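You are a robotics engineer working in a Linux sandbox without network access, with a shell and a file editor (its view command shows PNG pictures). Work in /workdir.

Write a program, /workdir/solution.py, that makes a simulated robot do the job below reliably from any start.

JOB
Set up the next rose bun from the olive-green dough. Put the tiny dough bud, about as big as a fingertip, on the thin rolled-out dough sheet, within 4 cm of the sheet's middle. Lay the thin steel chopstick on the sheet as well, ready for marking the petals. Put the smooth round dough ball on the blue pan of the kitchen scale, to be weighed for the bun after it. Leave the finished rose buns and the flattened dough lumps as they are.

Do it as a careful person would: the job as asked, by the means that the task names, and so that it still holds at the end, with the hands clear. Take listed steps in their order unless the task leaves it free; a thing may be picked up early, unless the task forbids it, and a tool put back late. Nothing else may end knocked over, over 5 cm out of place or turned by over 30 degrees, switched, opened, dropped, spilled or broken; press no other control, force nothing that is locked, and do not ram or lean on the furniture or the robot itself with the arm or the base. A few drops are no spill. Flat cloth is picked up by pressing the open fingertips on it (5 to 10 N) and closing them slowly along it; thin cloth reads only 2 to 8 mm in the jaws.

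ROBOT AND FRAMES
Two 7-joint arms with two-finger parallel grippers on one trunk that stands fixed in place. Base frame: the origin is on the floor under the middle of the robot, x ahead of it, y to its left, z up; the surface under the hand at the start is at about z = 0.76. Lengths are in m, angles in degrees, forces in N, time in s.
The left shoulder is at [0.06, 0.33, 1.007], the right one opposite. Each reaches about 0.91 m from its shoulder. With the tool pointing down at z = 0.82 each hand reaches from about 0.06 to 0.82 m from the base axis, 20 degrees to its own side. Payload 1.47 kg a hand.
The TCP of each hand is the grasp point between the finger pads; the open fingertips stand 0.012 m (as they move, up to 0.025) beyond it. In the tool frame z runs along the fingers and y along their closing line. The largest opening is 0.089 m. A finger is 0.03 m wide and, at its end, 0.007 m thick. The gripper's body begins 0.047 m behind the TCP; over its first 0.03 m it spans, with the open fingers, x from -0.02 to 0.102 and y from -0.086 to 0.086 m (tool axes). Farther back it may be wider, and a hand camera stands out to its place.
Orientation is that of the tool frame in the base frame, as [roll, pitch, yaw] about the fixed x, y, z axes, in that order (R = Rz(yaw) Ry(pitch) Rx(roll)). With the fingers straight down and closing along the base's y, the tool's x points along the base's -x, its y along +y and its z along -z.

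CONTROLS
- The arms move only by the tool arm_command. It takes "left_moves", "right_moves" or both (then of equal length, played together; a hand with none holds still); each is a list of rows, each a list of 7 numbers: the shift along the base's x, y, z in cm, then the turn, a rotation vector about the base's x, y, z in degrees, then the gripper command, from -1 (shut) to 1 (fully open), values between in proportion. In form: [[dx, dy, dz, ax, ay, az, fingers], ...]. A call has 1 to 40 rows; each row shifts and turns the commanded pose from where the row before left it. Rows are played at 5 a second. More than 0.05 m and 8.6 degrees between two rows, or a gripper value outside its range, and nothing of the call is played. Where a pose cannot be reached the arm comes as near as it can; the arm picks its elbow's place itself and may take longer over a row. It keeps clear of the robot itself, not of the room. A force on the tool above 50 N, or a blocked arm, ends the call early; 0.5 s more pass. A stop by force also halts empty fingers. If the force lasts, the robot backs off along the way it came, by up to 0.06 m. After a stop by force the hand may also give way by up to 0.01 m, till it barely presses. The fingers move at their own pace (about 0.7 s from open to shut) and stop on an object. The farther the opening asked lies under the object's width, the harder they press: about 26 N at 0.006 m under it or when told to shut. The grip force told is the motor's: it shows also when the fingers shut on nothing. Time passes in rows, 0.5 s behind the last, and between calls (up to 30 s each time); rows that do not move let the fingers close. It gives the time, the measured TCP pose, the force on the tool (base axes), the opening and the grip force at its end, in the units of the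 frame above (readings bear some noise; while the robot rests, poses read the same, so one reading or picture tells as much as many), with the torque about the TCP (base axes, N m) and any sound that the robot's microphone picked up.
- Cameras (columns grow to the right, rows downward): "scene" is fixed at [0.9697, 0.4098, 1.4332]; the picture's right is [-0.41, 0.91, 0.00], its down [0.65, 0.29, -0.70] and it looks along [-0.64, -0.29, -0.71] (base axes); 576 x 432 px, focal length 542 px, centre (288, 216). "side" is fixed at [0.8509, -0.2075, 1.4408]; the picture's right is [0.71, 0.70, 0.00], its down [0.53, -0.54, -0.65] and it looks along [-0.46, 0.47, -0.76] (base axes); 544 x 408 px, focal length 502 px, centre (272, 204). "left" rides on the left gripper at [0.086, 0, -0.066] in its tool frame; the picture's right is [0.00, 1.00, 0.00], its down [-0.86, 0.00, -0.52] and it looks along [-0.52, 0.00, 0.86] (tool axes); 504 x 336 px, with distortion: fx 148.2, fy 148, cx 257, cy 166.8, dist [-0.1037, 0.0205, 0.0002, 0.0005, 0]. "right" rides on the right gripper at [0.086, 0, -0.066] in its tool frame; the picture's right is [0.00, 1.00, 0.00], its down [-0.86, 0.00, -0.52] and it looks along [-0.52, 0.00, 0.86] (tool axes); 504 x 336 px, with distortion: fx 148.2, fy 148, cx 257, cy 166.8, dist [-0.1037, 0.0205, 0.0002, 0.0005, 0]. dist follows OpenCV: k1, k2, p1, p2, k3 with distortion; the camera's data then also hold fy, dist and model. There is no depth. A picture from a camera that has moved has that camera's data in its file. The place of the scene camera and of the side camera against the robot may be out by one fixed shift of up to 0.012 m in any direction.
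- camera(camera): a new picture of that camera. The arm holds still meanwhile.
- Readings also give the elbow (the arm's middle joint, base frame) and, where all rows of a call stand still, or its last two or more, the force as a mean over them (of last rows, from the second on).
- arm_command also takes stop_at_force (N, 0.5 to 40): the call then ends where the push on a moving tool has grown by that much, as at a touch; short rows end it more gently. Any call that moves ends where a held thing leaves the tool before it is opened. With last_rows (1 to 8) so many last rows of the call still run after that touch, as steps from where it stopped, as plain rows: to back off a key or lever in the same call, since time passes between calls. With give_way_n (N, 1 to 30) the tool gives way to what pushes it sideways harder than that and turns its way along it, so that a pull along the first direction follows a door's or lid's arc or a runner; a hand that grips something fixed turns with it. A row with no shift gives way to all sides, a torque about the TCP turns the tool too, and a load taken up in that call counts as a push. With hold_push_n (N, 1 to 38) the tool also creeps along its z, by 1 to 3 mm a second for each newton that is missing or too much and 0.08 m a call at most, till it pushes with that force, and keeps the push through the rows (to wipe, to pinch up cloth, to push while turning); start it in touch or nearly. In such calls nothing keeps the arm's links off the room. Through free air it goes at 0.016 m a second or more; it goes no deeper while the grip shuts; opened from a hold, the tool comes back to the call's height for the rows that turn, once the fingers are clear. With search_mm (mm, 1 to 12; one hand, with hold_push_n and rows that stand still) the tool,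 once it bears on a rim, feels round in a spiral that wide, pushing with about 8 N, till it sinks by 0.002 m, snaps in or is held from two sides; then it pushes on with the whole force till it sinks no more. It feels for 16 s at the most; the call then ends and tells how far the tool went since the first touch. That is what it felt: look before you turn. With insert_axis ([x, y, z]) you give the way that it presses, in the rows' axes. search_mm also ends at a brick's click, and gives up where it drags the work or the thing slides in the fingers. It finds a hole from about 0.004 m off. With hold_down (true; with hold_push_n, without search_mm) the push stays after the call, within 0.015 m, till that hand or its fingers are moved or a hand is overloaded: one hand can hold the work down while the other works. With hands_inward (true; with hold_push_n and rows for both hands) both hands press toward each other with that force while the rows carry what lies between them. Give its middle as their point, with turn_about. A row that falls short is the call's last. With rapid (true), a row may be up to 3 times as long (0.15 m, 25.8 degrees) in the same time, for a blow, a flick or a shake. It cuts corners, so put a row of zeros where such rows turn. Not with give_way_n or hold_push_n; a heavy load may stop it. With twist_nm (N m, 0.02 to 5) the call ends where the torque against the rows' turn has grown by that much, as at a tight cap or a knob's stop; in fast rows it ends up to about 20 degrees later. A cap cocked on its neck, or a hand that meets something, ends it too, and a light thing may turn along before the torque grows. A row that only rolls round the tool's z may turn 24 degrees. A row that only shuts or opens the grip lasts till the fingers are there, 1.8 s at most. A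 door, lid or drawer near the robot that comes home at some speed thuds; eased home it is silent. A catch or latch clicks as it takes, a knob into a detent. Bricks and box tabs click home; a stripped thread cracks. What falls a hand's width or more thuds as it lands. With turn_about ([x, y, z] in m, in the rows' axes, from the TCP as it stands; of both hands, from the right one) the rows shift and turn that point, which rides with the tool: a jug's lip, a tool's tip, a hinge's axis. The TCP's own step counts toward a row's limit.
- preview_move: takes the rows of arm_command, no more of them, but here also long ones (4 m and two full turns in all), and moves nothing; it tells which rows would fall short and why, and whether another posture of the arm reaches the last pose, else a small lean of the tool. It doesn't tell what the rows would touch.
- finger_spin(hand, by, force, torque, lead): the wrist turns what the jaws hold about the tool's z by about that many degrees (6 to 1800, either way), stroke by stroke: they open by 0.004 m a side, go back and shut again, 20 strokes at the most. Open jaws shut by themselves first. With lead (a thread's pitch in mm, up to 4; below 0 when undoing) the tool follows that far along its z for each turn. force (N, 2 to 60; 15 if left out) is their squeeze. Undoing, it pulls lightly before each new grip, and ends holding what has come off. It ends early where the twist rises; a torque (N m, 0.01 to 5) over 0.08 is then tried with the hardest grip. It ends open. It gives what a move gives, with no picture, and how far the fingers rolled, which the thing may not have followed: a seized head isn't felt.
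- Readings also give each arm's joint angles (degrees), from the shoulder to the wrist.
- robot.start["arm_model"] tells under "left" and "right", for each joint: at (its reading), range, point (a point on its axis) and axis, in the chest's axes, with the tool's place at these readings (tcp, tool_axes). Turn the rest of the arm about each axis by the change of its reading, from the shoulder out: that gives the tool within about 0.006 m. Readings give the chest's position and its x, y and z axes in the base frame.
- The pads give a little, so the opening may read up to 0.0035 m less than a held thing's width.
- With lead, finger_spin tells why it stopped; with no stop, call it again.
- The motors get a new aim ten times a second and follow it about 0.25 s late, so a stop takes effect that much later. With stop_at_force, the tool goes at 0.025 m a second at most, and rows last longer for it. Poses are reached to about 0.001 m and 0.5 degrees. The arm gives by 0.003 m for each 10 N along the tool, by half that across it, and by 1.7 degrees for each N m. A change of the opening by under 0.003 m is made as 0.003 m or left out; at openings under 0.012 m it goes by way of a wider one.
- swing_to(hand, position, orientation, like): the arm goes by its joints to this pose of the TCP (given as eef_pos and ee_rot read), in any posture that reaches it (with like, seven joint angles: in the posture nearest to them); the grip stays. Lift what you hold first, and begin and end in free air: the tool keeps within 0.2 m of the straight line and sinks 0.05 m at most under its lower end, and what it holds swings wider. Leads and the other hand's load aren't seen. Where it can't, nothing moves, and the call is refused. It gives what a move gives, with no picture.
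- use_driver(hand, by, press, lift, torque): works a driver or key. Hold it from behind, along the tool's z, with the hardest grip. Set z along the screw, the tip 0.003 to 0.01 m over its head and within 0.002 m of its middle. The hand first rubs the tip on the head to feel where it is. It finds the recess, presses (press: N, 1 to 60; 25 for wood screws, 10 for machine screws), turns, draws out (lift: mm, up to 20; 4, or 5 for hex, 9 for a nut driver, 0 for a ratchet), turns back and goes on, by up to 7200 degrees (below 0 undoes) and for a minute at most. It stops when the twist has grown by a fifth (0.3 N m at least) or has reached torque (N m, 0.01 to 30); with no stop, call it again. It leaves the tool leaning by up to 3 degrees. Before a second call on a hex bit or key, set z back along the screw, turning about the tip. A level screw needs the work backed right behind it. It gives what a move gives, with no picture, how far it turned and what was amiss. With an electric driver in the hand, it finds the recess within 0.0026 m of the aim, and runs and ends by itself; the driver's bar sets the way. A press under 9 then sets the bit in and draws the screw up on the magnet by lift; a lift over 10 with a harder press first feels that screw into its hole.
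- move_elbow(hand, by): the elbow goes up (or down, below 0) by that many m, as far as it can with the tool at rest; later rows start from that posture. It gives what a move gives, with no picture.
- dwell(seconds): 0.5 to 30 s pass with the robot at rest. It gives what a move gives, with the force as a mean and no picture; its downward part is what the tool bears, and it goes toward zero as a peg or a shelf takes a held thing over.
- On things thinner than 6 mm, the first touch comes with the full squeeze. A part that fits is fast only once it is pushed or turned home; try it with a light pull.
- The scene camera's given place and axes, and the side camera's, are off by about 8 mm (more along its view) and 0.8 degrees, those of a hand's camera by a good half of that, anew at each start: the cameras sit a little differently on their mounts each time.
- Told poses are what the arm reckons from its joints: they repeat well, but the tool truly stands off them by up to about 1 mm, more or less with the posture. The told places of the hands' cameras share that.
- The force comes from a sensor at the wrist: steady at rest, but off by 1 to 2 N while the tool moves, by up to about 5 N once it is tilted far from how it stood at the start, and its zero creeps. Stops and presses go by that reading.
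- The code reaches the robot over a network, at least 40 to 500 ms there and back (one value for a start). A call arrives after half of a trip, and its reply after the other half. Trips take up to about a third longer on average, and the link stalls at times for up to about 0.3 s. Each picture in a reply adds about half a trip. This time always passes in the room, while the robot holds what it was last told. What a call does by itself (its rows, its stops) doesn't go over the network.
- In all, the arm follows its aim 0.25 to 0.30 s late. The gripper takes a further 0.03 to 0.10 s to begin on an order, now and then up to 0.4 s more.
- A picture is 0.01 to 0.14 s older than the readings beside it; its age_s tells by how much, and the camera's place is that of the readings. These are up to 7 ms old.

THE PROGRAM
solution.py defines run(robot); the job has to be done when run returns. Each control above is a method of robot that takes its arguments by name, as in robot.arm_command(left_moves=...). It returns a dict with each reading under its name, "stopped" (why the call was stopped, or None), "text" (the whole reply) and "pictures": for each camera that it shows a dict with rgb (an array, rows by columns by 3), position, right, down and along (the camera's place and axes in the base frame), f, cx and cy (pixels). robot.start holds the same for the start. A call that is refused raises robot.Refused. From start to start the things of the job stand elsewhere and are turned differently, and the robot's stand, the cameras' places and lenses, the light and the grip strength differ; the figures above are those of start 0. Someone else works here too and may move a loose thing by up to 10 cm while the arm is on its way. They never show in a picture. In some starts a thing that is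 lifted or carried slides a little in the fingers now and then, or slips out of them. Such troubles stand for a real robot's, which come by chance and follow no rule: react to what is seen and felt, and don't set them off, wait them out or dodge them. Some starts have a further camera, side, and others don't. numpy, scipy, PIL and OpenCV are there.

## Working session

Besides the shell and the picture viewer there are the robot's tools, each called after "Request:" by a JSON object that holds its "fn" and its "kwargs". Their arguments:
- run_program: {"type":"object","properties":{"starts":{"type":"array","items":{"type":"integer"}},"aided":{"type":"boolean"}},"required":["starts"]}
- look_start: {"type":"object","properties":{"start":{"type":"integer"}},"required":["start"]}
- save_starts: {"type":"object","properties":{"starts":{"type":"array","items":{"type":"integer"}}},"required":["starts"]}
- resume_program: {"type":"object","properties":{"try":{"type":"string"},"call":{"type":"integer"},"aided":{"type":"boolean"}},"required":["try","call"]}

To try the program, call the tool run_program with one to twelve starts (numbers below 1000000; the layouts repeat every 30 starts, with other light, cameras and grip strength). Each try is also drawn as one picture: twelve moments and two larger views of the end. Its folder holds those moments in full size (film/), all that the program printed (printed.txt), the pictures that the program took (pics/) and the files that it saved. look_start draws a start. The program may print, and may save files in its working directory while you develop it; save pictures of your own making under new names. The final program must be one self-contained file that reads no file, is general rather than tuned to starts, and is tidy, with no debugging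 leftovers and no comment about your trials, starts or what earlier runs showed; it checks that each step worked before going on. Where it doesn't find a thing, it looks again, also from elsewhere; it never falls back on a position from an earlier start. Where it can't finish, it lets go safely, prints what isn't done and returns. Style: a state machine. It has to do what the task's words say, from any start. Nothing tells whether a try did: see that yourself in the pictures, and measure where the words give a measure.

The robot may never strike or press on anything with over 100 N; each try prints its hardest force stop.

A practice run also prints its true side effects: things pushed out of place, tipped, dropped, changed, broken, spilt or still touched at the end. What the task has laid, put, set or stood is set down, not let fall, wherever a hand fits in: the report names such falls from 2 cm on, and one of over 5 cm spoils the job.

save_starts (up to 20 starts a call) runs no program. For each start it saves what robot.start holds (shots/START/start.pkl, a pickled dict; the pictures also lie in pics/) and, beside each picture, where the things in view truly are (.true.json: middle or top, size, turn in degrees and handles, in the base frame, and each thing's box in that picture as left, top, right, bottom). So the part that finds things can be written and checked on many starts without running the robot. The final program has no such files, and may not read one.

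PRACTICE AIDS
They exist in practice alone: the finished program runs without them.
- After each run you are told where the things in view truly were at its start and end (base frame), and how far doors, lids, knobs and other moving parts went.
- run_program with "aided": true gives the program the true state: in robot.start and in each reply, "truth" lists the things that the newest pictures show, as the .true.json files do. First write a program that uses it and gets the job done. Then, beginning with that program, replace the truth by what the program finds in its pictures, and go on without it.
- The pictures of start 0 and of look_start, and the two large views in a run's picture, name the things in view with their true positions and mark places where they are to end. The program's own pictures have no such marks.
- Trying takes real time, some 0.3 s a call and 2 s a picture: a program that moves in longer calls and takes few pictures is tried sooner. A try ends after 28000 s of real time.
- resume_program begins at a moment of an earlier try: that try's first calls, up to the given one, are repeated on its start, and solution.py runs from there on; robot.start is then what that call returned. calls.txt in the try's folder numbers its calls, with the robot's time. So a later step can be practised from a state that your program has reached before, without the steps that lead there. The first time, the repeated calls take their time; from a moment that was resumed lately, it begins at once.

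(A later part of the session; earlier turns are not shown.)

View /workdir/dev/show.png

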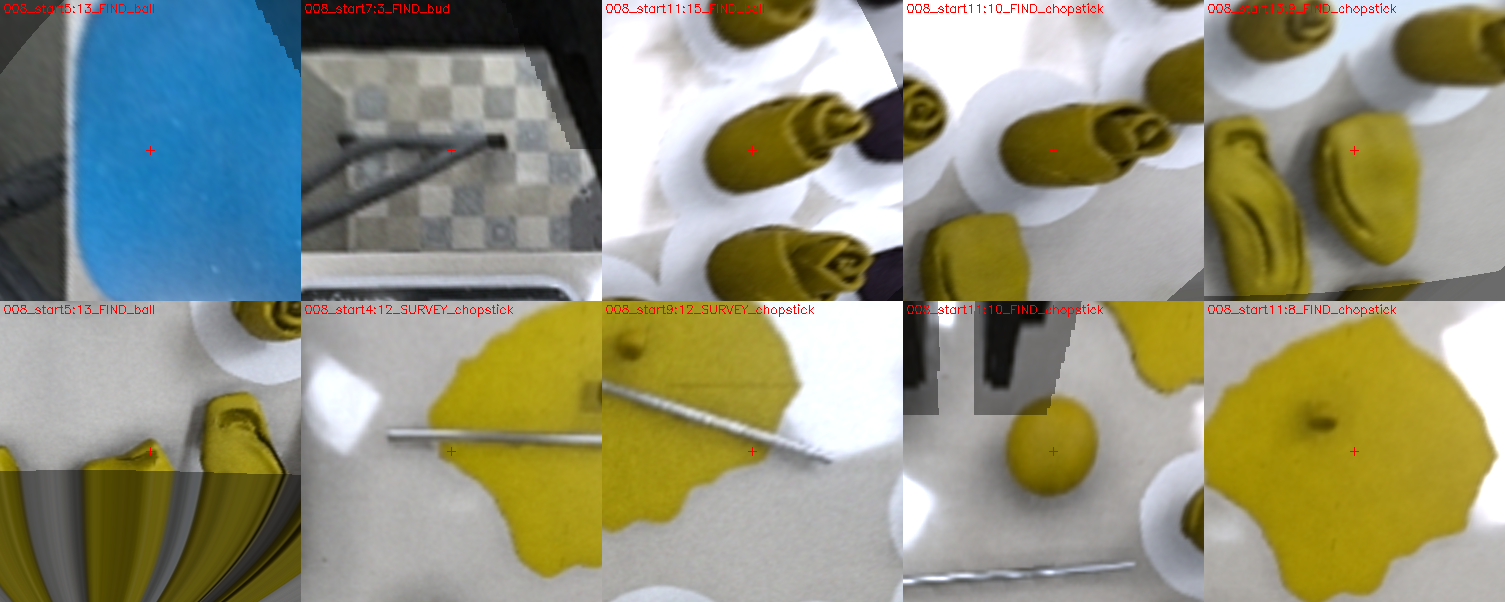

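```bash
cd /workdir && wc -l dev/main.py dev/wrap.py && sed -n 1,420p dev/main.py
```

```text
 1024 dev/main.py
   63 dev/wrap.py
 1087 total
"""Set up the next rose bun: bud and chopstick onto the dough sheet, ball onto the scale's pan.

The left hand does the work and its camera does the measuring. A state machine takes the three
things in turn through find, aim, grasp, lift, carry and set down. After each of them, and whenever
a picture or a reading shows that a step has not worked, it surveys the table anew and goes on
with the first thing that is not in its place. Lengths are in m, angles in degrees, forces in N.
"""
from collections import Counter
from dataclasses import dataclass, replace
from enum import Enum, auto

import cv2
import numpy as np
from scipy.ndimage import map_coordinates
from scipy.optimize import minimize
from scipy.spatial.transform import Rotation

# The table and what is on it.
TABLE = 0.76
SHEET_TOP = TABLE + 0.002
PAN_TOP = TABLE + 0.035
PANEL_TOP = TABLE + 0.023
PANEL_DEPTH = 0.055
SHEET_AREA = (0.009, 0.022)
PAN_SIDES = (0.115, 0.165)
STICK_LENGTH = 0.171

# The hand. Its poses are given for the tip, the point between the ends of the shut fingers.
FULL_OPENING = 0.0887
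TIP_IN_TOOL = np.array([0.0, 0.0, 0.025])
FINGER_HALF_WIDTH = 0.015
FINGER_THICKNESS = 0.0145
TIP_THICKNESS = 0.006
TIP_ROUNDING = 0.0047
CAMERA_IN_TOOL = np.array([0.086, 0.0, -0.066])
CAMERA_AXES_IN_TOOL = np.array([[0.0, 1.0, 0.0], [-0.8564, 0.0, -0.5163], [-0.5163, 0.0, 0.8564]])

# The arms. A yaw of 0 puts the hand's camera on the far side of the fingers.
SHOULDER = np.array([0.06, 0.33])
UPRIGHT_REACH = 0.69
WRIST_TO_TIP = 0.272
MAX_LEAN = 30.0
YAW_RANGE = (-150.0, 105.0)
READY_POSITION = (0.45, 0.2, 1.0)
READY_POSTURE = (20, -20, 0, 120, 0, 75, 20)
RIGHT_HAND_PARK = np.array([0.30, -0.32, 1.10])

# Heights of the tip.
WIDE_VIEW = TABLE + 0.215
OVERVIEW = TABLE + 0.135
CLOSE_VIEW = TABLE + 0.09
AIM_ABOVE = 0.055
LOW_CARRY = 0.015
HIGH_CARRY = 0.044

# Where to look from: over the table as a whole, and about a place on it.
WIDE_LOOKOUTS = np.array([(0.45, 0.2), (0.45, 0.0), (0.58, 0.1), (0.33, 0.1), (0.55, 0.35), (0.45, -0.18)])
NEAR_LOOKOUTS = np.array([(-0.03, 0.02), (0.1, -0.04), (0.1, 0.1), (-0.07, -0.1), (-0.07, 0.14),
                          (0.04, -0.18), (0.04, 0.24), (0.17, 0.03)])

BUD_LIMIT = 0.033       # from the sheet's middle: the job's 4 cm less what a picture may be out by
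MAX_ATTEMPTS = 7


@dataclass(frozen=True)
class Thing:
    """One of the three things to be moved."""
    name: str
    goal: str
    radius: float
    half_height: float
    opening: float      # of the jaws around it, before the grip and after the release
    grip: float         # opening that holds it; dough keeps any shape that it is squeezed to
    tip_gap: float      # how far the hand rises after touching down beside it


BUD = Thing("dough bud", "the middle of the dough sheet", 0.0068, 0.006, 0.028, 0.0118, 0.0015)
STICK = Thing("chopstick", "the dough sheet", 0.003, 0.003, 0.015, 0.0, -0.001)
BALL = Thing("dough ball", "the scale's pan", 0.0215, 0.015, 0.058, 0.039, 0.006)
THINGS = (BUD, STICK, BALL)


@dataclass
class Sighting:
    """Where a thing lies, and on what height; angle is the chopstick's direction."""
    xy: np.ndarray
    surface: float
    score: float
    angle: float = 0.0


@dataclass
class Grasp:
    """A pose of the hand at a thing, whose middle lies offset from the tip towards the camera."""
    xy: np.ndarray
    yaw: float
    offset: float = 0.0


@dataclass
class Patch:
    """A level outline: the sheet or the pan."""
    xy: np.ndarray
    outline: np.ndarray

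    def depth_of(self, xy):
        """How far a point lies inside the outline (below zero: outside)."""
        contour = (self.outline * 1000).astype(np.float32)
        return cv2.pointPolygonTest(contour, (float(xy[0] * 1000), float(xy[1] * 1000)), True) / 1000


@dataclass
class Scale:
    """The kitchen scale: its pan, and the outline of its whole body."""
    pan: Patch
    footprint: np.ndarray


# ---------------------------------------------------------------- geometry

def heading(angle):
    """Unit vector(s) in the plane."""
    angle = np.radians(angle)
    return np.stack([np.cos(angle), np.sin(angle)], -1)


def at_height(xy, z):
    xy = np.asarray(xy, float)
    return np.concatenate([xy, np.full(xy.shape[:-1] + (1,), z)], -1)


def distance(a, b):
    return float(np.linalg.norm(np.subtract(a, b)))


def line_turn(start, end):
    """The shortest turn from one undirected line to another."""
    return (end - start + 90) % 180 - 90


def disc(radius):
    size = 2 * int(round(radius)) + 1
    return cv2.getStructuringElement(cv2.MORPH_ELLIPSE, (size, size))


def blur(image, sigma):
    return cv2.GaussianBlur(image.astype(np.float32), (0, 0), sigma)


def tip_reach(opening):
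    """How far the fingertips stand beyond the TCP: the fingers swing on parallel links."""
    link, open_spread = 0.055, 0.0355
    spread = open_spread - (FULL_OPENING - opening) / 2
    return 0.012 + np.sqrt(link ** 2 - spread ** 2) - np.sqrt(link ** 2 - open_spread ** 2)


def pointing_down(yaw):
    return Rotation.from_euler("xyz", [180, 0, yaw], degrees=True)


def lean_to_reach(xy):
    """The outward lean of the hand, as a rotation vector, that brings a far place within reach."""
    outward = np.asarray(xy) - SHOULDER
    far = np.linalg.norm(outward)
    lean = np.degrees(np.arcsin(np.clip((far - UPRIGHT_REACH) / WRIST_TO_TIP, 0, 1)))
    return min(lean, MAX_LEAN) * np.array([outward[1], -outward[0], 0]) / far


class Grid:
    """A square raster on a level plane; rows run along the base's x, columns along its y."""

    def __init__(self, centre, half_side, step):
        self.step = step
        self.size = 2 * int(half_side / step) + 1
        self.origin = np.asarray(centre[:2], float) - step * (self.size // 2)

    def place(self, cells):
        return self.origin + np.asarray(cells) * self.step

    def points(self):
        return self.place(np.moveaxis(np.indices((self.size, self.size)), 0, -1))

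    def read(self, image, xy):
        cells = np.moveaxis((np.asarray(xy) - self.origin) / self.step, -1, 0)
        return map_coordinates(image.astype(np.float32, copy=False), cells, order=1)

    def fill(self, outline):
        mask = np.zeros((self.size, self.size), np.uint8)
        corners = ((outline - self.origin) / self.step)[:, ::-1]
        cv2.fillPoly(mask, [np.round(corners * 16).astype(np.int32)], 1, shift=4)
        return mask

    def patch(self, contour):
        moments = cv2.moments(contour)
        middle = np.array([moments["m01"], moments["m10"]]) / moments["m00"]
        return Patch(self.place(middle), self.place(contour[:, 0, ::-1]))


class View:
    """A picture of the hand's camera, its colours scaled so that the pale table is about (1, 1, 1).

    shift corrects the camera's place (in its own axes); opening tells where the fingers hide the room.
    """

    def __init__(self, picture, shift, opening):
        u, _, vt = np.linalg.svd(np.array([picture[k] for k in ("right", "down", "along")], float))
        self.axes = u @ vt
        self.shift = np.asarray(shift, float)
        self.opening = opening
        self.eye = np.asarray(picture["position"], float) + self.shift @ self.axes
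        self.focal = np.array([picture["f"], picture.get("fy", picture["f"])])
        self.centre = np.array([picture["cx"], picture["cy"]]) - 0.5
        self.distortion = picture.get("dist", np.zeros(5))
        rgb = np.asarray(picture["rgb"], np.float32)
        self.unhidden = self._beside_hand(rgb.shape[:2])
        brightest = rgb.max(-1)
        pale = (rgb.min(-1) > 0.7 * brightest) & (brightest < 250) & (self.unhidden > 0)
        pale &= brightest > 0.6 * np.percentile(brightest[pale], 90)
        self.colour = rgb / np.median(rgb[pale], axis=0)

    def _beside_hand(self, shape):
        mask = np.ones(shape, np.uint8)
        tip = tip_reach(self.opening)
        inner, outer = self.opening / 2 - 0.002, self.opening / 2 + FINGER_THICKNESS + 0.002
        for side in (-1, 1):
            finger = [(-0.018, 0.018), (side * inner, side * outer), (tip - 0.06, tip)]
            links = [(-0.018, 0.018), (side * inner, side * (outer + 0.04)), (-0.06, tip - 0.05)]
            for box in (finger, links):
                points = np.stack(np.meshgrid(*[np.linspace(*span, 4) for span in box]), -1)
                pixels = self.tool_pixels(points.reshape(-1, 3)).astype(np.int32)
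                cv2.fillConvexPoly(mask, cv2.convexHull(pixels), 0)
        body_row = self.tool_pixels(np.array([0.02, 0.0, -0.04]))[1]
        mask[int(body_row):] = 0
        return mask

    def _pixels(self, seen):
        """Column and row of points given in the camera's axes."""
        x, y = np.moveaxis(seen[..., :2] / np.maximum(seen[..., 2:], 1e-3), -1, 0)
        k1, k2, p1, p2, k3 = self.distortion
        r2 = np.minimum(x * x + y * y, 25.0)
        radial = 1 + r2 * (k1 + r2 * (k2 + r2 * k3))
        bent = np.stack([x * radial + 2 * p1 * x * y + p2 * (r2 + 2 * x * x),
                         y * radial + p1 * (r2 + 2 * y * y) + 2 * p2 * x * y], -1)
        return np.clip(bent * self.focal + self.centre, -1e4, 1e4).astype(np.float32)

    def pixels(self, points):
        return self._pixels((points - self.eye) @ self.axes.T)

    def tool_pixels(self, points, shift=None):
        """Pixels of points that ride with the hand, given in the tool frame."""
        shift = self.shift if shift is None else shift
        return self._pixels((points - CAMERA_IN_TOOL) @ CAMERA_AXES_IN_TOOL.T - shift)

    def colour_at(self, pixels):
        return np.maximum(cv2.remap(self.colour, pixels, None, cv2.INTER_CUBIC, borderMode=cv2.BORDER_REPLICATE), 0)

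    def sample(self, xy, z, max_slant=62.0):
        """Colours at a two-dimensional array of places at height z, and which of them are seen."""
        pixels = self.pixels(at_height(xy, z))
        seen = cv2.remap(self.unhidden, pixels, None, cv2.INTER_NEAREST) > 0
        steep = np.linalg.norm(xy - self.eye[:2], axis=-1) < (self.eye[2] - z) * np.tan(np.radians(max_slant))
        return self.colour_at(pixels), seen & steep

    def footing(self):
        """The middle of the stretch of table that the picture shows well."""
        return self.eye[:2] + 0.6 * (self.eye[2] - TABLE) * self.axes[2, :2]


# ---------------------------------------------------------------- perception

def is_dough(colour):
    r, g, b = np.moveaxis(colour, -1, 0)
    return (b < 0.62 * g) & (g > 0.79 * r) & (g < 1.04 * r) & (g > 0.12)


def is_blue(colour):
    r, g, b = np.moveaxis(colour, -1, 0)
    return (r < 0.75 * b) & (b > 1.08 * g) & (g > r) & (b > 0.3)


def is_bare(colour):
    """Pale and of no strong colour, as the table is."""
    brightest = colour.max(-1)
    return (colour.min(-1) > 0.6 * brightest) & (brightest > 0.3)


def measure_camera_shift(view):
    """The camera's offset on its mount, from the dark fingers' outline; None if that is unclear."""
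    tip, inner = tip_reach(view.opening) - TIP_ROUNDING, view.opening / 2
    edges = []
    for side in (-1, 1):
        path = np.array([[FINGER_HALF_WIDTH, side * (inner + TIP_THICKNESS), tip - 0.007],
                         [FINGER_HALF_WIDTH, side * (inner + TIP_THICKNESS), tip],
                         [FINGER_HALF_WIDTH, side * inner, tip],
                         [-FINGER_HALF_WIDTH, side * inner, tip],
                         [-FINGER_HALF_WIDTH, side * inner, tip - 0.02]])
        for start, end in zip(path, path[1:]):
            run_x, run_y = view.tool_pixels(end) - view.tool_pixels(start)
            outward = side * np.array([-run_y, run_x]) / np.hypot(run_x, run_y)
            edges += [(start + (end - start) * f, outward) for f in np.linspace(0.2, 0.8, 5)]
    points, outward = map(np.array, zip(*edges))
    lit = np.minimum(view.colour.max(-1), 0.6)

    def contrast(shifts, reach):
        pixels = view.tool_pixels(points, shifts[..., None, :])
        outside, inside = (map_coordinates(lit, np.moveaxis((pixels + s * outward)[..., ::-1], -1, 0), order=1)
                           for s in (reach, -reach))
        return (outside - inside).mean(-1)

    steps = np.arange(-0.024, 0.0241, 0.0015)
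    shifts = np.stack(np.meshgrid(steps, steps, steps), -1).reshape(-1, 3)
    best = shifts[contrast(shifts, 2.0).argmax()]
    simplex = best + np.vstack([np.zeros(3), 0.001 * np.eye(3)])
    best = minimize(lambda shift: -contrast(shift, 1.2), best, method="Nelder-Mead",
                    options={"initial_simplex": simplex, "xatol": 5e-5}).x
    return best if contrast(best, 2.5) > 0.25 else None


def whole_outlines(mask, seen):
    """The contours of a mask that no hidden part of the picture cuts off by much."""
    border = cv2.dilate((~seen).astype(np.uint8), disc(3))
    contours = cv2.findContours(mask.astype(np.uint8), cv2.RETR_EXTERNAL, cv2.CHAIN_APPROX_NONE)[0]
    return [c for c in contours if border[c[:, 0, 1], c[:, 0, 0]].mean() < 0.04]


def find_sheet(view):
    """The wide, even stretch of dough."""
    grid = Grid(view.footing(), 0.4, 0.002)
    colour, seen = view.sample(grid.points(), SHEET_TOP)
    dough = (is_dough(colour) & seen).astype(np.uint8)
    solid = cv2.morphologyEx(cv2.morphologyEx(dough, cv2.MORPH_CLOSE, disc(3)), cv2.MORPH_OPEN, disc(2))
    core = cv2.morphologyEx(solid, cv2.MORPH_OPEN, disc(0.03 / grid.step))
    solid &= cv2.dilate(core, disc(0.02 / grid.step))
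    shade = np.log(colour[..., 1] + 0.05)
    roughness = np.abs(blur(shade, 1) - blur(shade, 3))
    found = []
    for contour in whole_outlines(solid, seen):
        if SHEET_AREA[0] < cv2.contourArea(contour) * grid.step ** 2 < SHEET_AREA[1]:
            patch = grid.patch(contour)
            inside = cv2.erode(grid.fill(patch.outline), disc(4)) > 0
            found.append((np.median(roughness[inside]), patch))
    roughness, patch = min(found, key=lambda item: item[0], default=(1.0, None))
    return patch if roughness < 0.02 else None


def find_scale(view):
    """The scale, by its blue, rounded square pan; the hull bridges glare and whatever lies on it."""
    grid = Grid(view.footing(), 0.4, 0.0015)
    colour, seen = view.sample(grid.points(), PAN_TOP)
    blue = cv2.morphologyEx((is_blue(colour) & seen).astype(np.uint8), cv2.MORPH_OPEN, disc(2))
    blue = cv2.morphologyEx(blue, cv2.MORPH_CLOSE, disc(4))
    found = []
    for contour in whole_outlines(blue, seen):
        hull = cv2.convexHull(contour)
        sides = np.array(cv2.minAreaRect(hull)[1]) * grid.step
        if PAN_SIDES[0] < sides.min() and sides.max() < PAN_SIDES[1]:
            found.append((cv2.contourArea(hull) * grid.step ** 2 / sides.prod(), grid.patch(hull)))
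    fullness, pan = max(found, key=lambda item: item[0], default=(0.0, None))
    return Scale(pan, scale_footprint(view, pan)) if fullness > 0.8 else None


def scale_footprint(view, pan):
    """The scale's outline: that of the pan, drawn out on the side of the dark key panel."""
    middle, sides, angle = cv2.minAreaRect((pan.outline * 1000).astype(np.float32))
    middle, half = np.array(middle) / 1000, np.array(sides) / 2000 + 0.004
    axes = heading(np.array([angle, angle + 90]))
    darkness = {}
    for k in (0, 1):
        for sign in (-1, 1):
            out, across = np.meshgrid(half[k] + np.linspace(0.008, 0.036, 8), np.linspace(-0.055, 0.055, 24))
            strip = middle + sign * out[..., None] * axes[k] + across[..., None] * axes[1 - k]
            colour, seen = view.sample(strip, PANEL_TOP)
            dark = ((colour.max(-1) < 0.33) & seen).mean()
            darkness[k, sign] = dark * (colour.max(-1) > 0.7).any()
    k, sign = max(darkness, key=darkness.get)
    corner, spokes = 0.02, heading(np.arange(0, 360, 15))
    panel_corners = [middle + sign * (half[k] + PANEL_DEPTH - corner) * axes[k] + side * (half[1 - k] - corner) * axes[1 - k]
                     for side in (-1, 1)]
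    points = [point + 0.006 * spokes for point in pan.outline] + [point + corner * spokes for point in panel_corners]
    return cv2.convexHull(np.vstack(points).astype(np.float32))[:, 0].astype(float)


def find_round(view, thing, around, radius, surface, sheet):
    """The bud or the ball: dough inside the outline that it would show, and an edge all round it."""
    z = surface + thing.half_height
    grid = Grid(around, radius + 2 * thing.radius, 0.001)
    colour, seen = view.sample(grid.points(), z)
    colour = blur(colour, 0.7)
    dough = is_dough(colour) & seen
    depth = cv2.distanceTransform(dough.astype(np.uint8), cv2.DIST_L2, 5) * grid.step
    cells = np.argwhere(depth > 0.6 * thing.radius)
    if thing is BALL:
        cells = cells[(cells % 2 == 0).all(1)]
    places = grid.place(cells)
    places = places[np.linalg.norm(places - around, axis=1) < radius]
    if not len(places):
        return None

    shade = np.log(colour[..., 1] + 0.05)
    spokes = heading(np.arange(0, 360, 15))
    margin = 0.003 if thing is BALL else 0.002

    def rim(places, beyond):
        """The outline seen from the camera: a circle, drawn out along the line of sight."""
        slope = (places - view.eye[:2]) / (view.eye[2] - z)
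        tangent = np.linalg.norm(slope, axis=1, keepdims=True) + 1e-6
        stretch = np.hypot(thing.radius, thing.half_height * tangent) - thing.radius
        away = (slope / tangent)[:, None]
        along = (spokes * away).sum(-1, keepdims=True)
        return places[:, None] + spokes * (thing.radius + beyond) + stretch[:, None] * along * away

    def edge_score(places):
        inner, outer = rim(places, -margin), rim(places, margin)
        step = np.abs(grid.read(shade, outer) - grid.read(shade, inner))
        step += np.abs(grid.read(colour[..., 2], outer) - grid.read(colour[..., 2], inner))
        step = np.sort(step * grid.read(seen, outer) * grid.read(dough, inner), axis=1)
        evidence = step / (step + 0.1)
        return (evidence.mean(1) + evidence[:, 2:len(spokes) // 2].mean(1)) / 2

    score = edge_score(places)
```

```bash
cd /workdir && sed -n 420,1100p dev/main.py
```

```text
    score = edge_score(places)
    if thing is BALL:
        texture = np.abs(blur(shade, 1.2) - (blur(shade, 3) * 2 - blur(shade, 4.1)))
        texture = cv2.filter2D(texture, -1, disc(13) / disc(13).sum())
        score *= np.clip(2 - grid.read(texture, places) / 0.012, 0, 1)
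        needed = 0.7
    else:
        parallax = (view.eye[2] - z) / (view.eye[2] - SHEET_TOP)
        on_sheet = cv2.dilate(grid.fill(view.eye[:2] + (sheet.outline - view.eye[:2]) * parallax), disc(3)) > 0
        surroundings = rim(places, 0.005)
        score *= grid.read(dough & ~on_sheet, surroundings).mean(1) < 0.25
        needed = 0.35 + 0.6 * np.minimum(grid.read(~dough, surroundings).mean(1), 0.5)
    best = (score - needed).argmax()
    if (score - needed)[best] < 0:
        return None
    close_by = places[best] + Grid((0, 0), 0.003, 0.0005).points().reshape(-1, 2)
    weights = np.exp(edge_score(close_by) * 40)
    return Sighting(weights @ close_by / weights.sum(), surface, float(score[best]))


def ridge_strength(colour, cells_per_mm):
    """How much each cell looks like part of a thin line along the rows of the raster."""
    colour = cv2.blur(colour, (int(7 * cells_per_mm) | 1, 1))
    across = np.ones((int(9 * cells_per_mm) | 1, 1), np.uint8)
    ridge = cv2.morphologyEx(colour, cv2.MORPH_CLOSE, across) - cv2.morphologyEx(colour, cv2.MORPH_OPEN, across)
    ridge = cv2.GaussianBlur(ridge.max(-1), (1, 0), 0, sigmaY=1.5 * cells_per_mm)
    return ridge ** 2 / (ridge ** 2 + 0.1 ** 2)


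def stick_ground(view, xy, surface, scale):
    """Colours at the chopstick's height, and where they are seen; the scale's shiny rim is left out."""
    z = surface + STICK.radius
    colour, seen = view.sample(xy, z)
    rim = np.zeros_like(view.unhidden)
    corners = np.vstack([view.pixels(at_height(scale.footprint, h)) for h in (TABLE, PAN_TOP - 0.005)])
    cv2.fillConvexPoly(rim, cv2.convexHull(corners.astype(np.int32)), 1)
    inner = scale.pan.xy + 0.85 * (scale.pan.outline - scale.pan.xy)
    cv2.fillPoly(rim, [view.pixels(at_height(inner, PAN_TOP)).astype(np.int32)], 0)
    return colour, seen & (cv2.remap(rim, view.pixels(at_height(xy, z)), None, cv2.INTER_NEAREST) == 0)


def find_stick(view, around, radius, surface, scale, angles=range(0, 180, 3), needed=0.2):
    """The chopstick: a lone thin line of its length, on the table, the sheet or the pan."""
    grid = Grid(around, radius + 0.6 * STICK_LENGTH, 0.00125)
    per_mm, size = 0.001 / grid.step, (grid.size, grid.size)
    middle = (grid.size // 2, grid.size // 2)
    colour, seen = stick_ground(view, grid.points(), surface, scale)
    flags = np.dstack([seen, is_bare(colour) | is_dough(colour) | is_blue(colour)]).astype(np.uint8)
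    flank, length = int(round(9 * per_mm)), int(STICK_LENGTH / grid.step) | 1
    within = np.hypot(*(np.indices(size) - middle[0])) * grid.step < radius
    best = None
    for angle in angles:
        turn = cv2.getRotationMatrix2D(middle, 90 - angle, 1)
        ridge = ridge_strength(cv2.warpAffine(colour, turn, size), per_mm)
        seen, ground = cv2.split(cv2.warpAffine(flags, turn, size))
        beside = np.maximum(np.roll(ridge, flank, 0), np.roll(ridge, -flank, 0))
        ground = np.roll(ground, flank, 0) & np.roll(ground, -flank, 0)
        evidence = cv2.erode(seen, np.ones((5, 1), np.uint8)) * (ground * (ridge - 0.7 * beside) - 0.12)
        score = cv2.blur(evidence, (length, 1), borderType=cv2.BORDER_CONSTANT) * within
        row, column = np.unravel_index(score.argmax(), size)
        if best is None or score[row, column] > best.score:
            cell = cv2.invertAffineTransform(turn) @ [column, row, 1]
            best = Sighting(grid.place(cell[::-1]), surface, float(score[row, column]), float(angle))
    return refine_stick(view, best, scale) if best.score > needed else None


def refine_stick(view, stick, scale):
    """Fit the line to the middle of the ridge, piece by piece along it."""
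    step = 0.0005
    along, across = np.arange(-0.08, 0.08, step), np.arange(-0.014, 0.0141, step)
    core = np.abs(across) < 0.0065
    for _ in range(2):
        forward, sideways = heading(stick.angle), heading(stick.angle + 90)
        strip = stick.xy + along[None, :, None] * forward + across[:, None, None] * sideways
        colour, seen = stick_ground(view, strip, stick.surface, scale)
        ridge = ridge_strength(colour, 0.001 / step)[core] * seen[core].all(0)
        ridge = np.maximum(ridge - 0.5 * ridge.max(0), 0)
        weight = np.sqrt(ridge.sum(0))
        if (weight > 0).sum() < 40:
            break
        offset = across[core] @ ridge / (ridge.sum(0) + 1e-6)
        slope, shift = np.polyfit(along, offset, 1, w=weight)
        weight = weight / (1 + ((offset - shift - slope * along) / 0.001) ** 2)
        slope, shift = np.polyfit(along, offset, 1, w=weight)
        stick = replace(stick, xy=stick.xy + shift * sideways, angle=stick.angle + np.degrees(slope))
    return stick


def dough_in_jaws(view, thing):
    """Whether dough, dark in the hand's shadow, shows between the fingers."""
    spread = np.linspace(-0.3, 0.3, 5) * thing.radius
    x, y = np.meshgrid(spread, spread)
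    z = TIP_IN_TOOL[2] - 0.8 * thing.half_height
    r, g, b = np.moveaxis(view.colour_at(view.tool_pixels(at_height(np.dstack([x, y]), z))), -1, 0)
    return ((b < 0.7 * g) & (g < 1.15 * r) & (g > 0.03)).mean() > 0.3


def stands_over(view, thing, xy):
    """Whether the sheet, or for the ball the pan, shows all round a place."""
    rings = xy + np.array([0.02, 0.028, 0.036])[:, None, None] * heading(np.arange(0, 360, 8))
    colour, seen = view.sample(rings, PAN_TOP if thing is BALL else SHEET_TOP, max_slant=70.0)
    if thing is BALL:
        seen &= colour[..., 2] > 0.7 * colour[..., 1]
        fits = (colour[..., 2] > 1.15 * colour[..., 0]) | (colour.min(-1) > 1.15)
    else:
        fits = is_dough(colour)
    return (fits & seen).sum() >= 0.7 * seen.sum()


# ---------------------------------------------------------------- planning

class Clutter:
    """Where something stands on the table, as the latest picture of each place shows it."""

    def __init__(self):
        self.grid = Grid((0.55, 0.1), 0.42, 0.002)
        self.points = self.grid.points()
        self.standing = np.zeros(self.points.shape[:2], bool)

    def update(self, view):
        """What stands at a place hides the table both at its foot and higher up."""
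        (foot, foot_seen), (top, top_seen) = (view.sample(self.points, TABLE + h, 55.0) for h in (0.004, 0.016))
        seen = foot_seen & top_seen
        self.standing[seen] = (~is_bare(foot) & ~is_bare(top))[seen]

    def _covered_by(self, thing, sighting, margin):
        away = self.points - sighting.xy
        if thing is STICK:
            along = np.clip(away @ heading(sighting.angle), -STICK_LENGTH / 2, STICK_LENGTH / 2)
            away = away - along[..., None] * heading(sighting.angle)
        return np.linalg.norm(away, axis=-1) < thing.radius + margin

    def clearance(self, moved, sightings, sheet, scale):
        """A function that tells how far places lie from all but the moved thing (below zero: inside)."""
        taken = self.standing & (cv2.dilate(self.grid.fill(sheet.outline), disc(3)) == 0)
        taken &= ~self._covered_by(moved, sightings[moved], 0.002 if moved is STICK else 0.008)
        taken = cv2.morphologyEx(taken.astype(np.uint8), cv2.MORPH_OPEN, disc(2))
        taken |= self.grid.fill(scale.footprint)
        for thing, sighting in sightings.items():
            if thing is not moved:
                taken |= self._covered_by(thing, sighting, 0.001)
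        outside, inside = (cv2.distanceTransform(mask, cv2.DIST_L2, 5) for mask in (1 - taken, taken))
        field = (outside - inside) * self.grid.step
        return lambda places: self.grid.read(field, places)


def finger_prints(thing, grasp):
    """Points that cover the two fingers, open around a thing."""
    along = np.linspace(-FINGER_HALF_WIDTH, FINGER_HALF_WIDTH, 7)
    across = np.outer([-1, 1], thing.opening / 2 + np.linspace(0, FINGER_THICKNESS, 4))
    along, across = (part.reshape(-1, 1) for part in np.meshgrid(along, across))
    return grasp.xy + along * heading(grasp.yaw) + across * heading(grasp.yaw + 90)


def held_prints(thing, grasp):
    """Points along the middle of the thing in the hand."""
    half = STICK_LENGTH / 2 if thing is STICK else 0.0
    return grasp.xy + (grasp.offset + np.linspace(-half, half, 35))[:, None] * heading(grasp.yaw)


def crowding(clearances, wanted):
    return max(0.0, 1 - clearances.min() / wanted) ** 2


def plan_grasp(thing, sighting, clearance, sheet, missed):
    """The grasp that leaves the fingers most room, within easy reach and unlike those that missed."""
    if thing is STICK:
        yaws = [sighting.angle % 180 - turn for turn in (0, 180)]
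        offsets = np.arange(-0.06, 0.0601, 0.005)
    else:
        yaws, offsets = np.arange(-90.0, 91.0, 15.0), [0.0]

    def cost(grasp):
        prints = finger_prints(thing, grasp)
        lean = lean_to_reach(grasp.xy)
        uneven = np.mean([sheet.depth_of(point) > 0 for point in prints[::3]])
        alike = sum(np.exp(-(distance(grasp.xy, other.xy) / 0.025) ** 2 - (line_turn(other.yaw, grasp.yaw) / 30) ** 2)
                    for other in missed)
        return (4 * crowding(clearance(prints), 0.012) + 2 * uneven * (1 - uneven) + 0.7 * alike
                + 0.4 * (grasp.offset / 0.06) ** 2 + 0.001 * abs(grasp.yaw)
                + 0.03 * np.linalg.norm(lean) + 0.08 * abs(lean[:2] @ heading(grasp.yaw)))

    return min((Grasp(sighting.xy - offset * heading(yaw), yaw, offset)
                for yaw in yaws if YAW_RANGE[0] < yaw < YAW_RANGE[1] for offset in offsets), key=cost)


def plan_release(thing, grasp, clearance, sheet, scale):
    """The hand's pose for setting a thing down: near the middle of its goal, and clear of the rest."""
    if thing is BALL:
        return Grasp(scale.pan.xy, grasp.yaw)
    middle = sheet.xy - (0.01 * heading(0) if thing is BUD else 0)
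    spots = Grid(middle, 0.028 if thing is STICK else 0.016, 0.004).points().reshape(-1, 2)
    yaws = [yaw for yaw in grasp.yaw + np.arange(-90, 91, 15) if YAW_RANGE[0] < yaw < YAW_RANGE[1]]

    def cost(release):
        held = held_prints(thing, release)
        return ((distance(held.mean(0), middle) / 0.03) ** 2 + 0.002 * abs(release.yaw - grasp.yaw)
                + 8 * crowding(clearance(held) - thing.radius, 0.014)
                + 8 * crowding(clearance(finger_prints(thing, release)), 0.008))

    return min((Grasp(spot - grasp.offset * heading(yaw), yaw, grasp.offset)
                for yaw in yaws for spot in spots), key=cost)


def way_is_free(thing, start, end, clearance):
    """Whether hand and thing can go straight from one pose to another just above the table."""
    for part in np.linspace(0, 1, 40):
        pose = Grasp(start.xy + part * (end.xy - start.xy), start.yaw + part * (end.yaw - start.yaw), start.offset)
        if min(clearance(finger_prints(thing, pose)).min(), clearance(held_prints(thing, pose)).min() - thing.radius) < 0.004:
            return False
    return True


# ---------------------------------------------------------------- the arm

class Arm:
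    """The left arm. Each move starts from the measured pose, so errors don't add up."""

    def __init__(self, robot):
        self.robot = robot
        self.readings = robot.start
        self.fingers = 1.0
        self.camera_shift = np.zeros(3)

    @property
    def rotation(self):
        return Rotation.from_euler("xyz", self.readings["left_ee_rot"], degrees=True)

    @property
    def tip(self):
        return np.asarray(self.readings["left_eef_pos"]) + self.rotation.apply(TIP_IN_TOOL)

    @property
    def yaw(self):
        x, y, _ = self.rotation.apply([1.0, 0.0, 0.0])
        return float(np.degrees(np.arctan2(y, x)))

    @property
    def opening(self):
        return self.readings["left_opening"]

    def get_ready(self):
        """Take the right hand out of the way and the left arm to a posture with room to turn its wrist."""
        way = RIGHT_HAND_PARK - np.asarray(self.readings["right_eef_pos"])
        count = int(np.linalg.norm(way) / 0.03) + 1
        self.robot.arm_command(right_moves=[[*(100 * way / count), 0, 0, 0, 1]] * count)
        self.readings = self.robot.swing_to(hand="left", position=list(READY_POSITION),
                                            orientation=[180, 0, 0], like=list(READY_POSTURE))

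    def move(self, goal, yaw=None, lean=None, step=0.03, stop_at=None):
        """Take the tip straight to goal; tell whether it got there unstopped.

        Without lean, the hand turns about the vertical alone, so a level thing in it stays level.
        """
        start, start_yaw, rotation = self.tip, self.yaw, self.rotation
        start_lean = (rotation * pointing_down(start_yaw).inv()).as_rotvec(degrees=True)
        turn = 0.0 if yaw is None else yaw - start_yaw
        if lean is None:
            lean = Rotation.from_euler("z", turn, degrees=True).apply(start_lean)
        count = int(max(distance(start, goal) / step, np.hypot(turn, distance(start_lean, lean)) / 7.5)) + 1
        position, rows = start - rotation.apply(TIP_IN_TOOL), []
        for part in np.linspace(0, 1, count + 1)[1:]:
            leaning = Rotation.from_rotvec(start_lean + part * (lean - start_lean), degrees=True)
            next_rotation = leaning * pointing_down(start_yaw + part * turn)
            next_position = start + part * (goal - start) - next_rotation.apply(TIP_IN_TOOL)
            rows.append([*(100 * (next_position - position)),
                         *(next_rotation * rotation.inv()).as_rotvec(degrees=True), self.fingers])
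            position, rotation = next_position, next_rotation
        guard = {} if stop_at is None else {"stop_at_force": stop_at}
        self.readings = self.robot.arm_command(left_moves=rows + self._rest(2), **guard)
        return not self.readings["stopped"] and distance(self.tip, goal) < 0.005

    def move_to_height(self, z, step=0.01, stop_at=None):
        return self.move(at_height(self.tip[:2], z), step=step, stop_at=stop_at)

    def travel(self, xy, z, yaw=0.0):
        """Go to a place above the table, keeping over everything on the way."""
        near = distance(self.tip[:2], xy) < 0.02
        if not near and self.tip[2] < CLOSE_VIEW - 0.005:
            self.move_to_height(CLOSE_VIEW, step=0.02)
        if not near and z < CLOSE_VIEW:
            self.move(at_height(xy, CLOSE_VIEW), yaw, lean_to_reach(xy))
        return self.move(at_height(xy, z), yaw, lean_to_reach(xy))

    def set_opening(self, width, rows=2):
        self.fingers = float(np.clip(2 * width / FULL_OPENING - 1, -1, 1))
        self.readings = self.robot.arm_command(left_moves=self._rest(rows))

    def _rest(self, rows):
        return [[0, 0, 0, 0, 0, 0, self.fingers]] * rows

    def look(self):
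        return View(self.robot.camera(camera="left")["pictures"]["left"], self.camera_shift, self.opening)


# ---------------------------------------------------------------- the job

class State(Enum):
    PREPARE = auto()
    CALIBRATE = auto()
    SURVEY = auto()
    FIND = auto()
    AIM = auto()
    GRASP = auto()
    LIFT = auto()
    CARRY = auto()
    FIND_GOAL_AGAIN = auto()
    SET_DOWN = auto()
    PUT_BACK = auto()
    LET_GO = auto()
    WITHDRAW = auto()
    DONE = auto()


class Job:
    """The state machine: each state is the method of its name, and returns the next state."""

    def __init__(self, robot):
        self.robot = robot
        self.arm = Arm(robot)
        self.clutter = Clutter()
        self.sheet = self.scale = self.overview = None
        self.sightings = {}
        self.placed = set()
        self.given_up = {}
        self.attempts, self.grips = Counter(), Counter()
        self.missed = {thing: [] for thing in THINGS}
        self.thing = self.pick = self.release = None
        self.holding = self.goal_found_again = False
        self.tip_over_foot = 0.0

    def run(self):
        state = State.PREPARE
        while state is not State.DONE:
            try:
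                state = getattr(self, state.name.lower())()
            except self.robot.Refused as refusal:
                print(f"The robot refused a move: {refusal}")
                if state is State.WITHDRAW:
                    break
                state = State.PUT_BACK if self.holding and state is not State.PUT_BACK else State.WITHDRAW
        for thing in THINGS:
            if thing not in self.placed:
                why = self.given_up.get(thing, "the work had to stop")
                print(f"Not done: the {thing.name} was not seen on {thing.goal}; {why}.")

    # States

    def prepare(self):
        self.arm.get_ready()
        if self.find_sheet_and_scale():
            return State.CALIBRATE
        self.given_up = dict.fromkeys(THINGS, "the sheet or the scale was not found")
        return State.WITHDRAW

    def calibrate(self):
        """Measure how the camera sits on the hand, with the bright sheet behind the fingers."""
        for aside in ((0.08, 0.0), (0.11, -0.04), (0.05, 0.03), (0.14, 0.0)):
            self.arm.travel(self.sheet.xy + aside, CLOSE_VIEW)
            shift = measure_camera_shift(self.arm.look())
            if shift is not None:
                self.arm.camera_shift = shift
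                break
        return State.SURVEY

    def survey(self):
        """Look the work over, and take up the first thing that is not in its place."""
        self.find_sheet_and_scale()
        self.placed.clear()
        for thing in THINGS:
            sighting = self.detect(thing, self.overview)
            if sighting:
                self.sightings[thing] = sighting
                if self.in_place(thing):
                    self.placed.add(thing)
        return self.next_thing()

    def find(self):
        """Get a close look at the thing, searching from one lookout after another, and plan its grasp."""
        thing = self.thing
        self.arm.set_opening(thing.opening)
        found = thing in self.sightings and self.look_closely(self.sightings[thing].xy)
        for lookout in () if found else self.workplace() + NEAR_LOOKOUTS:
            sighting = self.detect(thing, self.look_from(lookout, OVERVIEW))
            found = sighting and self.look_closely(sighting.xy)
            if found:
                break
        if not found:
            self.sightings.pop(thing, None)
            self.given_up[thing] = "it was not found"
            return State.SURVEY
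        if self.in_place(thing):
            self.placed.add(thing)
            return self.next_thing()
        self.attempts[thing] += 1
        if self.attempts[thing] > MAX_ATTEMPTS:
            self.given_up[thing] = "it could not be taken there"
            return State.SURVEY
        self.pick = plan_grasp(thing, self.sightings[thing], self.clearance(), self.sheet, self.missed[thing])
        return State.AIM

    def aim(self):
        """Bring the open fingers right above the thing, and see that it still lies there."""
        thing = self.thing
        for _ in range(3):
            before, pick = self.sightings[thing], self.pick
            if not self.arm.travel(pick.xy, before.surface + AIM_ABOVE, pick.yaw):
                break
            view = self.arm.look()
            if thing is STICK:
                now = find_stick(view, before.xy, 0.02, before.surface, self.scale,
                                 before.angle + np.arange(-6, 7, 2), needed=0.1)
            else:
                now = find_round(view, thing, before.xy, 0.02, before.surface, self.sheet)
            if now is None:
                return State.FIND
            if thing is STICK:
                yaw = pick.yaw + line_turn(pick.yaw, now.angle)
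                now.xy = now.xy + heading(yaw) * ((before.xy - now.xy) @ heading(yaw))
                self.pick = Grasp(now.xy - pick.offset * heading(yaw), yaw, pick.offset)
            else:
                self.pick = Grasp(now.xy, pick.yaw)
            self.sightings[thing] = now
            if distance(self.pick.xy, pick.xy) < 0.006:
                return State.GRASP
        self.missed[thing].append(self.pick)
        return State.FIND

    def grasp(self):
        """Touch down on both sides of the thing and close on it."""
        arm, thing, pick = self.arm, self.thing, self.pick
        surface = self.sightings[thing].surface
        arm.move(at_height(pick.xy, surface + 0.045), pick.yaw, lean_to_reach(pick.xy))
        if arm.move(at_height(pick.xy, surface + 0.007), step=0.004, stop_at=3.5):
            arm.move(at_height(pick.xy, surface - 0.009), step=0.002, stop_at=2.5)
        self.missed[thing].append(pick)
        if arm.tip[2] > surface + 0.0045 + np.radians(np.linalg.norm(lean_to_reach(pick.xy))) * FINGER_HALF_WIDTH:
            return State.LET_GO
        on_sheet = self.sheet.depth_of(pick.xy) > 0
        arm.move_to_height(arm.tip[2] + (max(thing.tip_gap, 0.001) if on_sheet else thing.tip_gap))
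        self.tip_over_foot = arm.tip[2] - (SHEET_TOP if on_sheet else surface)
        if thing is STICK:
            arm.set_opening(thing.grip)
        else:
            grip = thing.grip - 0.003 * min(self.grips[thing], 1 if thing is BUD else 2)
            for width in (grip + 0.007, grip + 0.0035, grip):
                if arm.opening > grip + 0.0015:
                    arm.set_opening(width)
        self.grips[thing] += 1
        self.holding, self.goal_found_again = True, False
        return State.LIFT

    def lift(self):
        """Raise the thing no higher than its way needs, and see that it came along."""
        self.arm.move_to_height(self.sightings[self.thing].surface + self.tip_over_foot + LOW_CARRY)
        return State.CARRY if self.still_held(self.arm.look()) else State.LET_GO

    def carry(self):
        """Take the thing over its goal, and see that both are there."""
        arm, thing = self.arm, self.thing
        clearance = self.clearance()
        self.release = release = plan_release(thing, self.pick, clearance, self.sheet, self.scale)
        here = Grasp(arm.tip[:2], arm.yaw, self.pick.offset)
        low = way_is_free(thing, here, release, clearance)
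        height = TABLE + self.tip_over_foot + (LOW_CARRY if low else HIGH_CARRY)
        if arm.tip[2] < height - 0.005:
            arm.move_to_height(height)
        arrived = arm.move(at_height(release.xy, height), release.yaw, step=0.02, stop_at=4.0)
        view = arm.look()
        if not self.still_held(view):
            return State.LET_GO
        if self.goal_found_again:
            return State.SET_DOWN if arrived else State.PUT_BACK
        goal = self.scale.pan if thing is BALL else self.sheet
        return State.SET_DOWN if arrived and stands_over(view, thing, goal.xy) else State.FIND_GOAL_AGAIN

    def find_goal_again(self):
        self.goal_found_again = True
        return State.CARRY if self.find_sheet_and_scale() else State.PUT_BACK

    def set_down(self):
        thing, release = self.thing, self.release
        surface = PAN_TOP if thing is BALL else SHEET_TOP
        self.lower_and_open(surface)
        self.missed[thing].pop()
        self.sightings[thing] = Sighting(held_prints(thing, release).mean(0), surface, 0.0, release.yaw)
        return State.SURVEY

    def put_back(self):
        """Set the thing down where it was taken from."""
        surface = self.sightings[self.thing].surface
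        self.arm.travel(self.pick.xy, surface + HIGH_CARRY, self.pick.yaw)
        self.lower_and_open(surface)
        return State.SURVEY

    def let_go(self):
        """The grasp was blocked or the thing is lost: open before rising, so nothing falls far."""
        self.holding = False
        self.arm.set_opening(self.thing.opening, rows=4)
        return State.SURVEY

    def withdraw(self):
        self.arm.move_to_height(WIDE_VIEW, step=0.03)
        return State.DONE

    # What the states share

    def next_thing(self):
        left = [thing for thing in THINGS if thing not in self.placed and thing not in self.given_up]
        if not left:
            return State.WITHDRAW
        self.thing = left[0]
        return State.FIND

    def workplace(self):
        return (self.sheet.xy + self.scale.pan.xy) / 2

    def clearance(self):
        return self.clutter.clearance(self.thing, self.sightings, self.sheet, self.scale)

    def look_from(self, xy, z):
        self.arm.travel(xy, z)
        view = self.arm.look()
        if not self.holding:
            self.clutter.update(view)
        return view

    def find_sheet_and_scale(self):
        """Measure both anew, from as many lookouts as that takes; tell whether both were seen."""
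        lookouts = [(xy, WIDE_VIEW) for xy in WIDE_LOOKOUTS]
        if self.sheet and self.scale:
            lookouts[:0] = [(xy, OVERVIEW) for xy in (self.workplace() + NEAR_LOOKOUTS[0],
                                                      self.sheet.xy - (0.03, 0), self.scale.pan.xy - (0.03, 0))]
        sheet = scale = None
        for number, (xy, z) in enumerate(lookouts):
            view = self.look_from(xy, z)
            if number == 0:
                self.overview = view
            sheet, scale = sheet or find_sheet(view), scale or find_scale(view)
            if sheet and scale:
                break
        self.sheet, self.scale = sheet or self.sheet, scale or self.scale
        return bool(sheet and scale)

    def detect(self, thing, view, around=None, radius=0.24):
        """The best sighting of a thing in a picture, on the table or on the pan."""
        around = view.footing() if around is None else around
        pan = self.scale.pan
        levels = [(around, radius, TABLE)]
        if pan.depth_of(around) > -radius:
            levels.append((pan.xy, 0.07, PAN_TOP))
        found = [find_stick(view, *level, self.scale) if thing is STICK else find_round(view, thing, *level, self.sheet)
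                 for level in levels]
        found = [s for s in found if s and (s.surface == PAN_TOP) == (pan.depth_of(s.xy) > 0)]
        return max(found, key=lambda sighting: sighting.score, default=None)

    def look_closely(self, xy):
        """Look down on a place, and follow the thing if it lies beside it; tell whether it was seen."""
        for _ in range(3):
            view = self.look_from(xy - (0.045, 0), OVERVIEW if self.scale.pan.depth_of(xy) > 0 else CLOSE_VIEW)
            sighting = self.detect(self.thing, view, xy, 0.13)
            if sighting is None:
                return False
            self.sightings[self.thing] = sighting
            if distance(sighting.xy, xy) < 0.025:
                return True
            xy = sighting.xy
        return False

    def in_place(self, thing):
        sighting = self.sightings[thing]
        if thing is BALL:
            return sighting.surface == PAN_TOP and self.scale.pan.depth_of(sighting.xy) > 0.035
        if thing is BUD:
            return distance(sighting.xy, self.sheet.xy) < BUD_LIMIT
        on_bud = BUD in self.sightings and abs(
            (self.sightings[BUD].xy - sighting.xy) @ heading(sighting.angle + 90)) < 0.004
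        return distance(sighting.xy, self.sheet.xy) < 0.04 and not (on_bud and BUD in self.placed)

    def still_held(self, view):
        if self.thing is STICK:
            return 0.002 < self.arm.opening < 0.01
        return dough_in_jaws(view, self.thing)

    def lower_and_open(self, surface):
        """Bring the thing's foot down to a surface, ease the fingers off it and draw them away.

        The fingertips stay just clear of the surface: opening on the sheet would tear it.
        """
        arm = self.arm
        height = surface + self.tip_over_foot + max(0.0005, 0.002 - self.thing.tip_gap)
        for force in (2.0, 3.0, 4.0):
            untouched = arm.move_to_height(height, step=0.003, stop_at=force)
            if arm.tip[2] < height + 0.004:
                break
        if not untouched:
            arm.move_to_height(arm.tip[2] + 0.002)
        self.holding = False
        arm.set_opening(arm.opening + 0.0045, rows=4)
        arm.set_opening(self.thing.opening, rows=4)
        arm.move_to_height(surface + AIM_ABOVE)


def run(robot):
    Job(robot).run()
```

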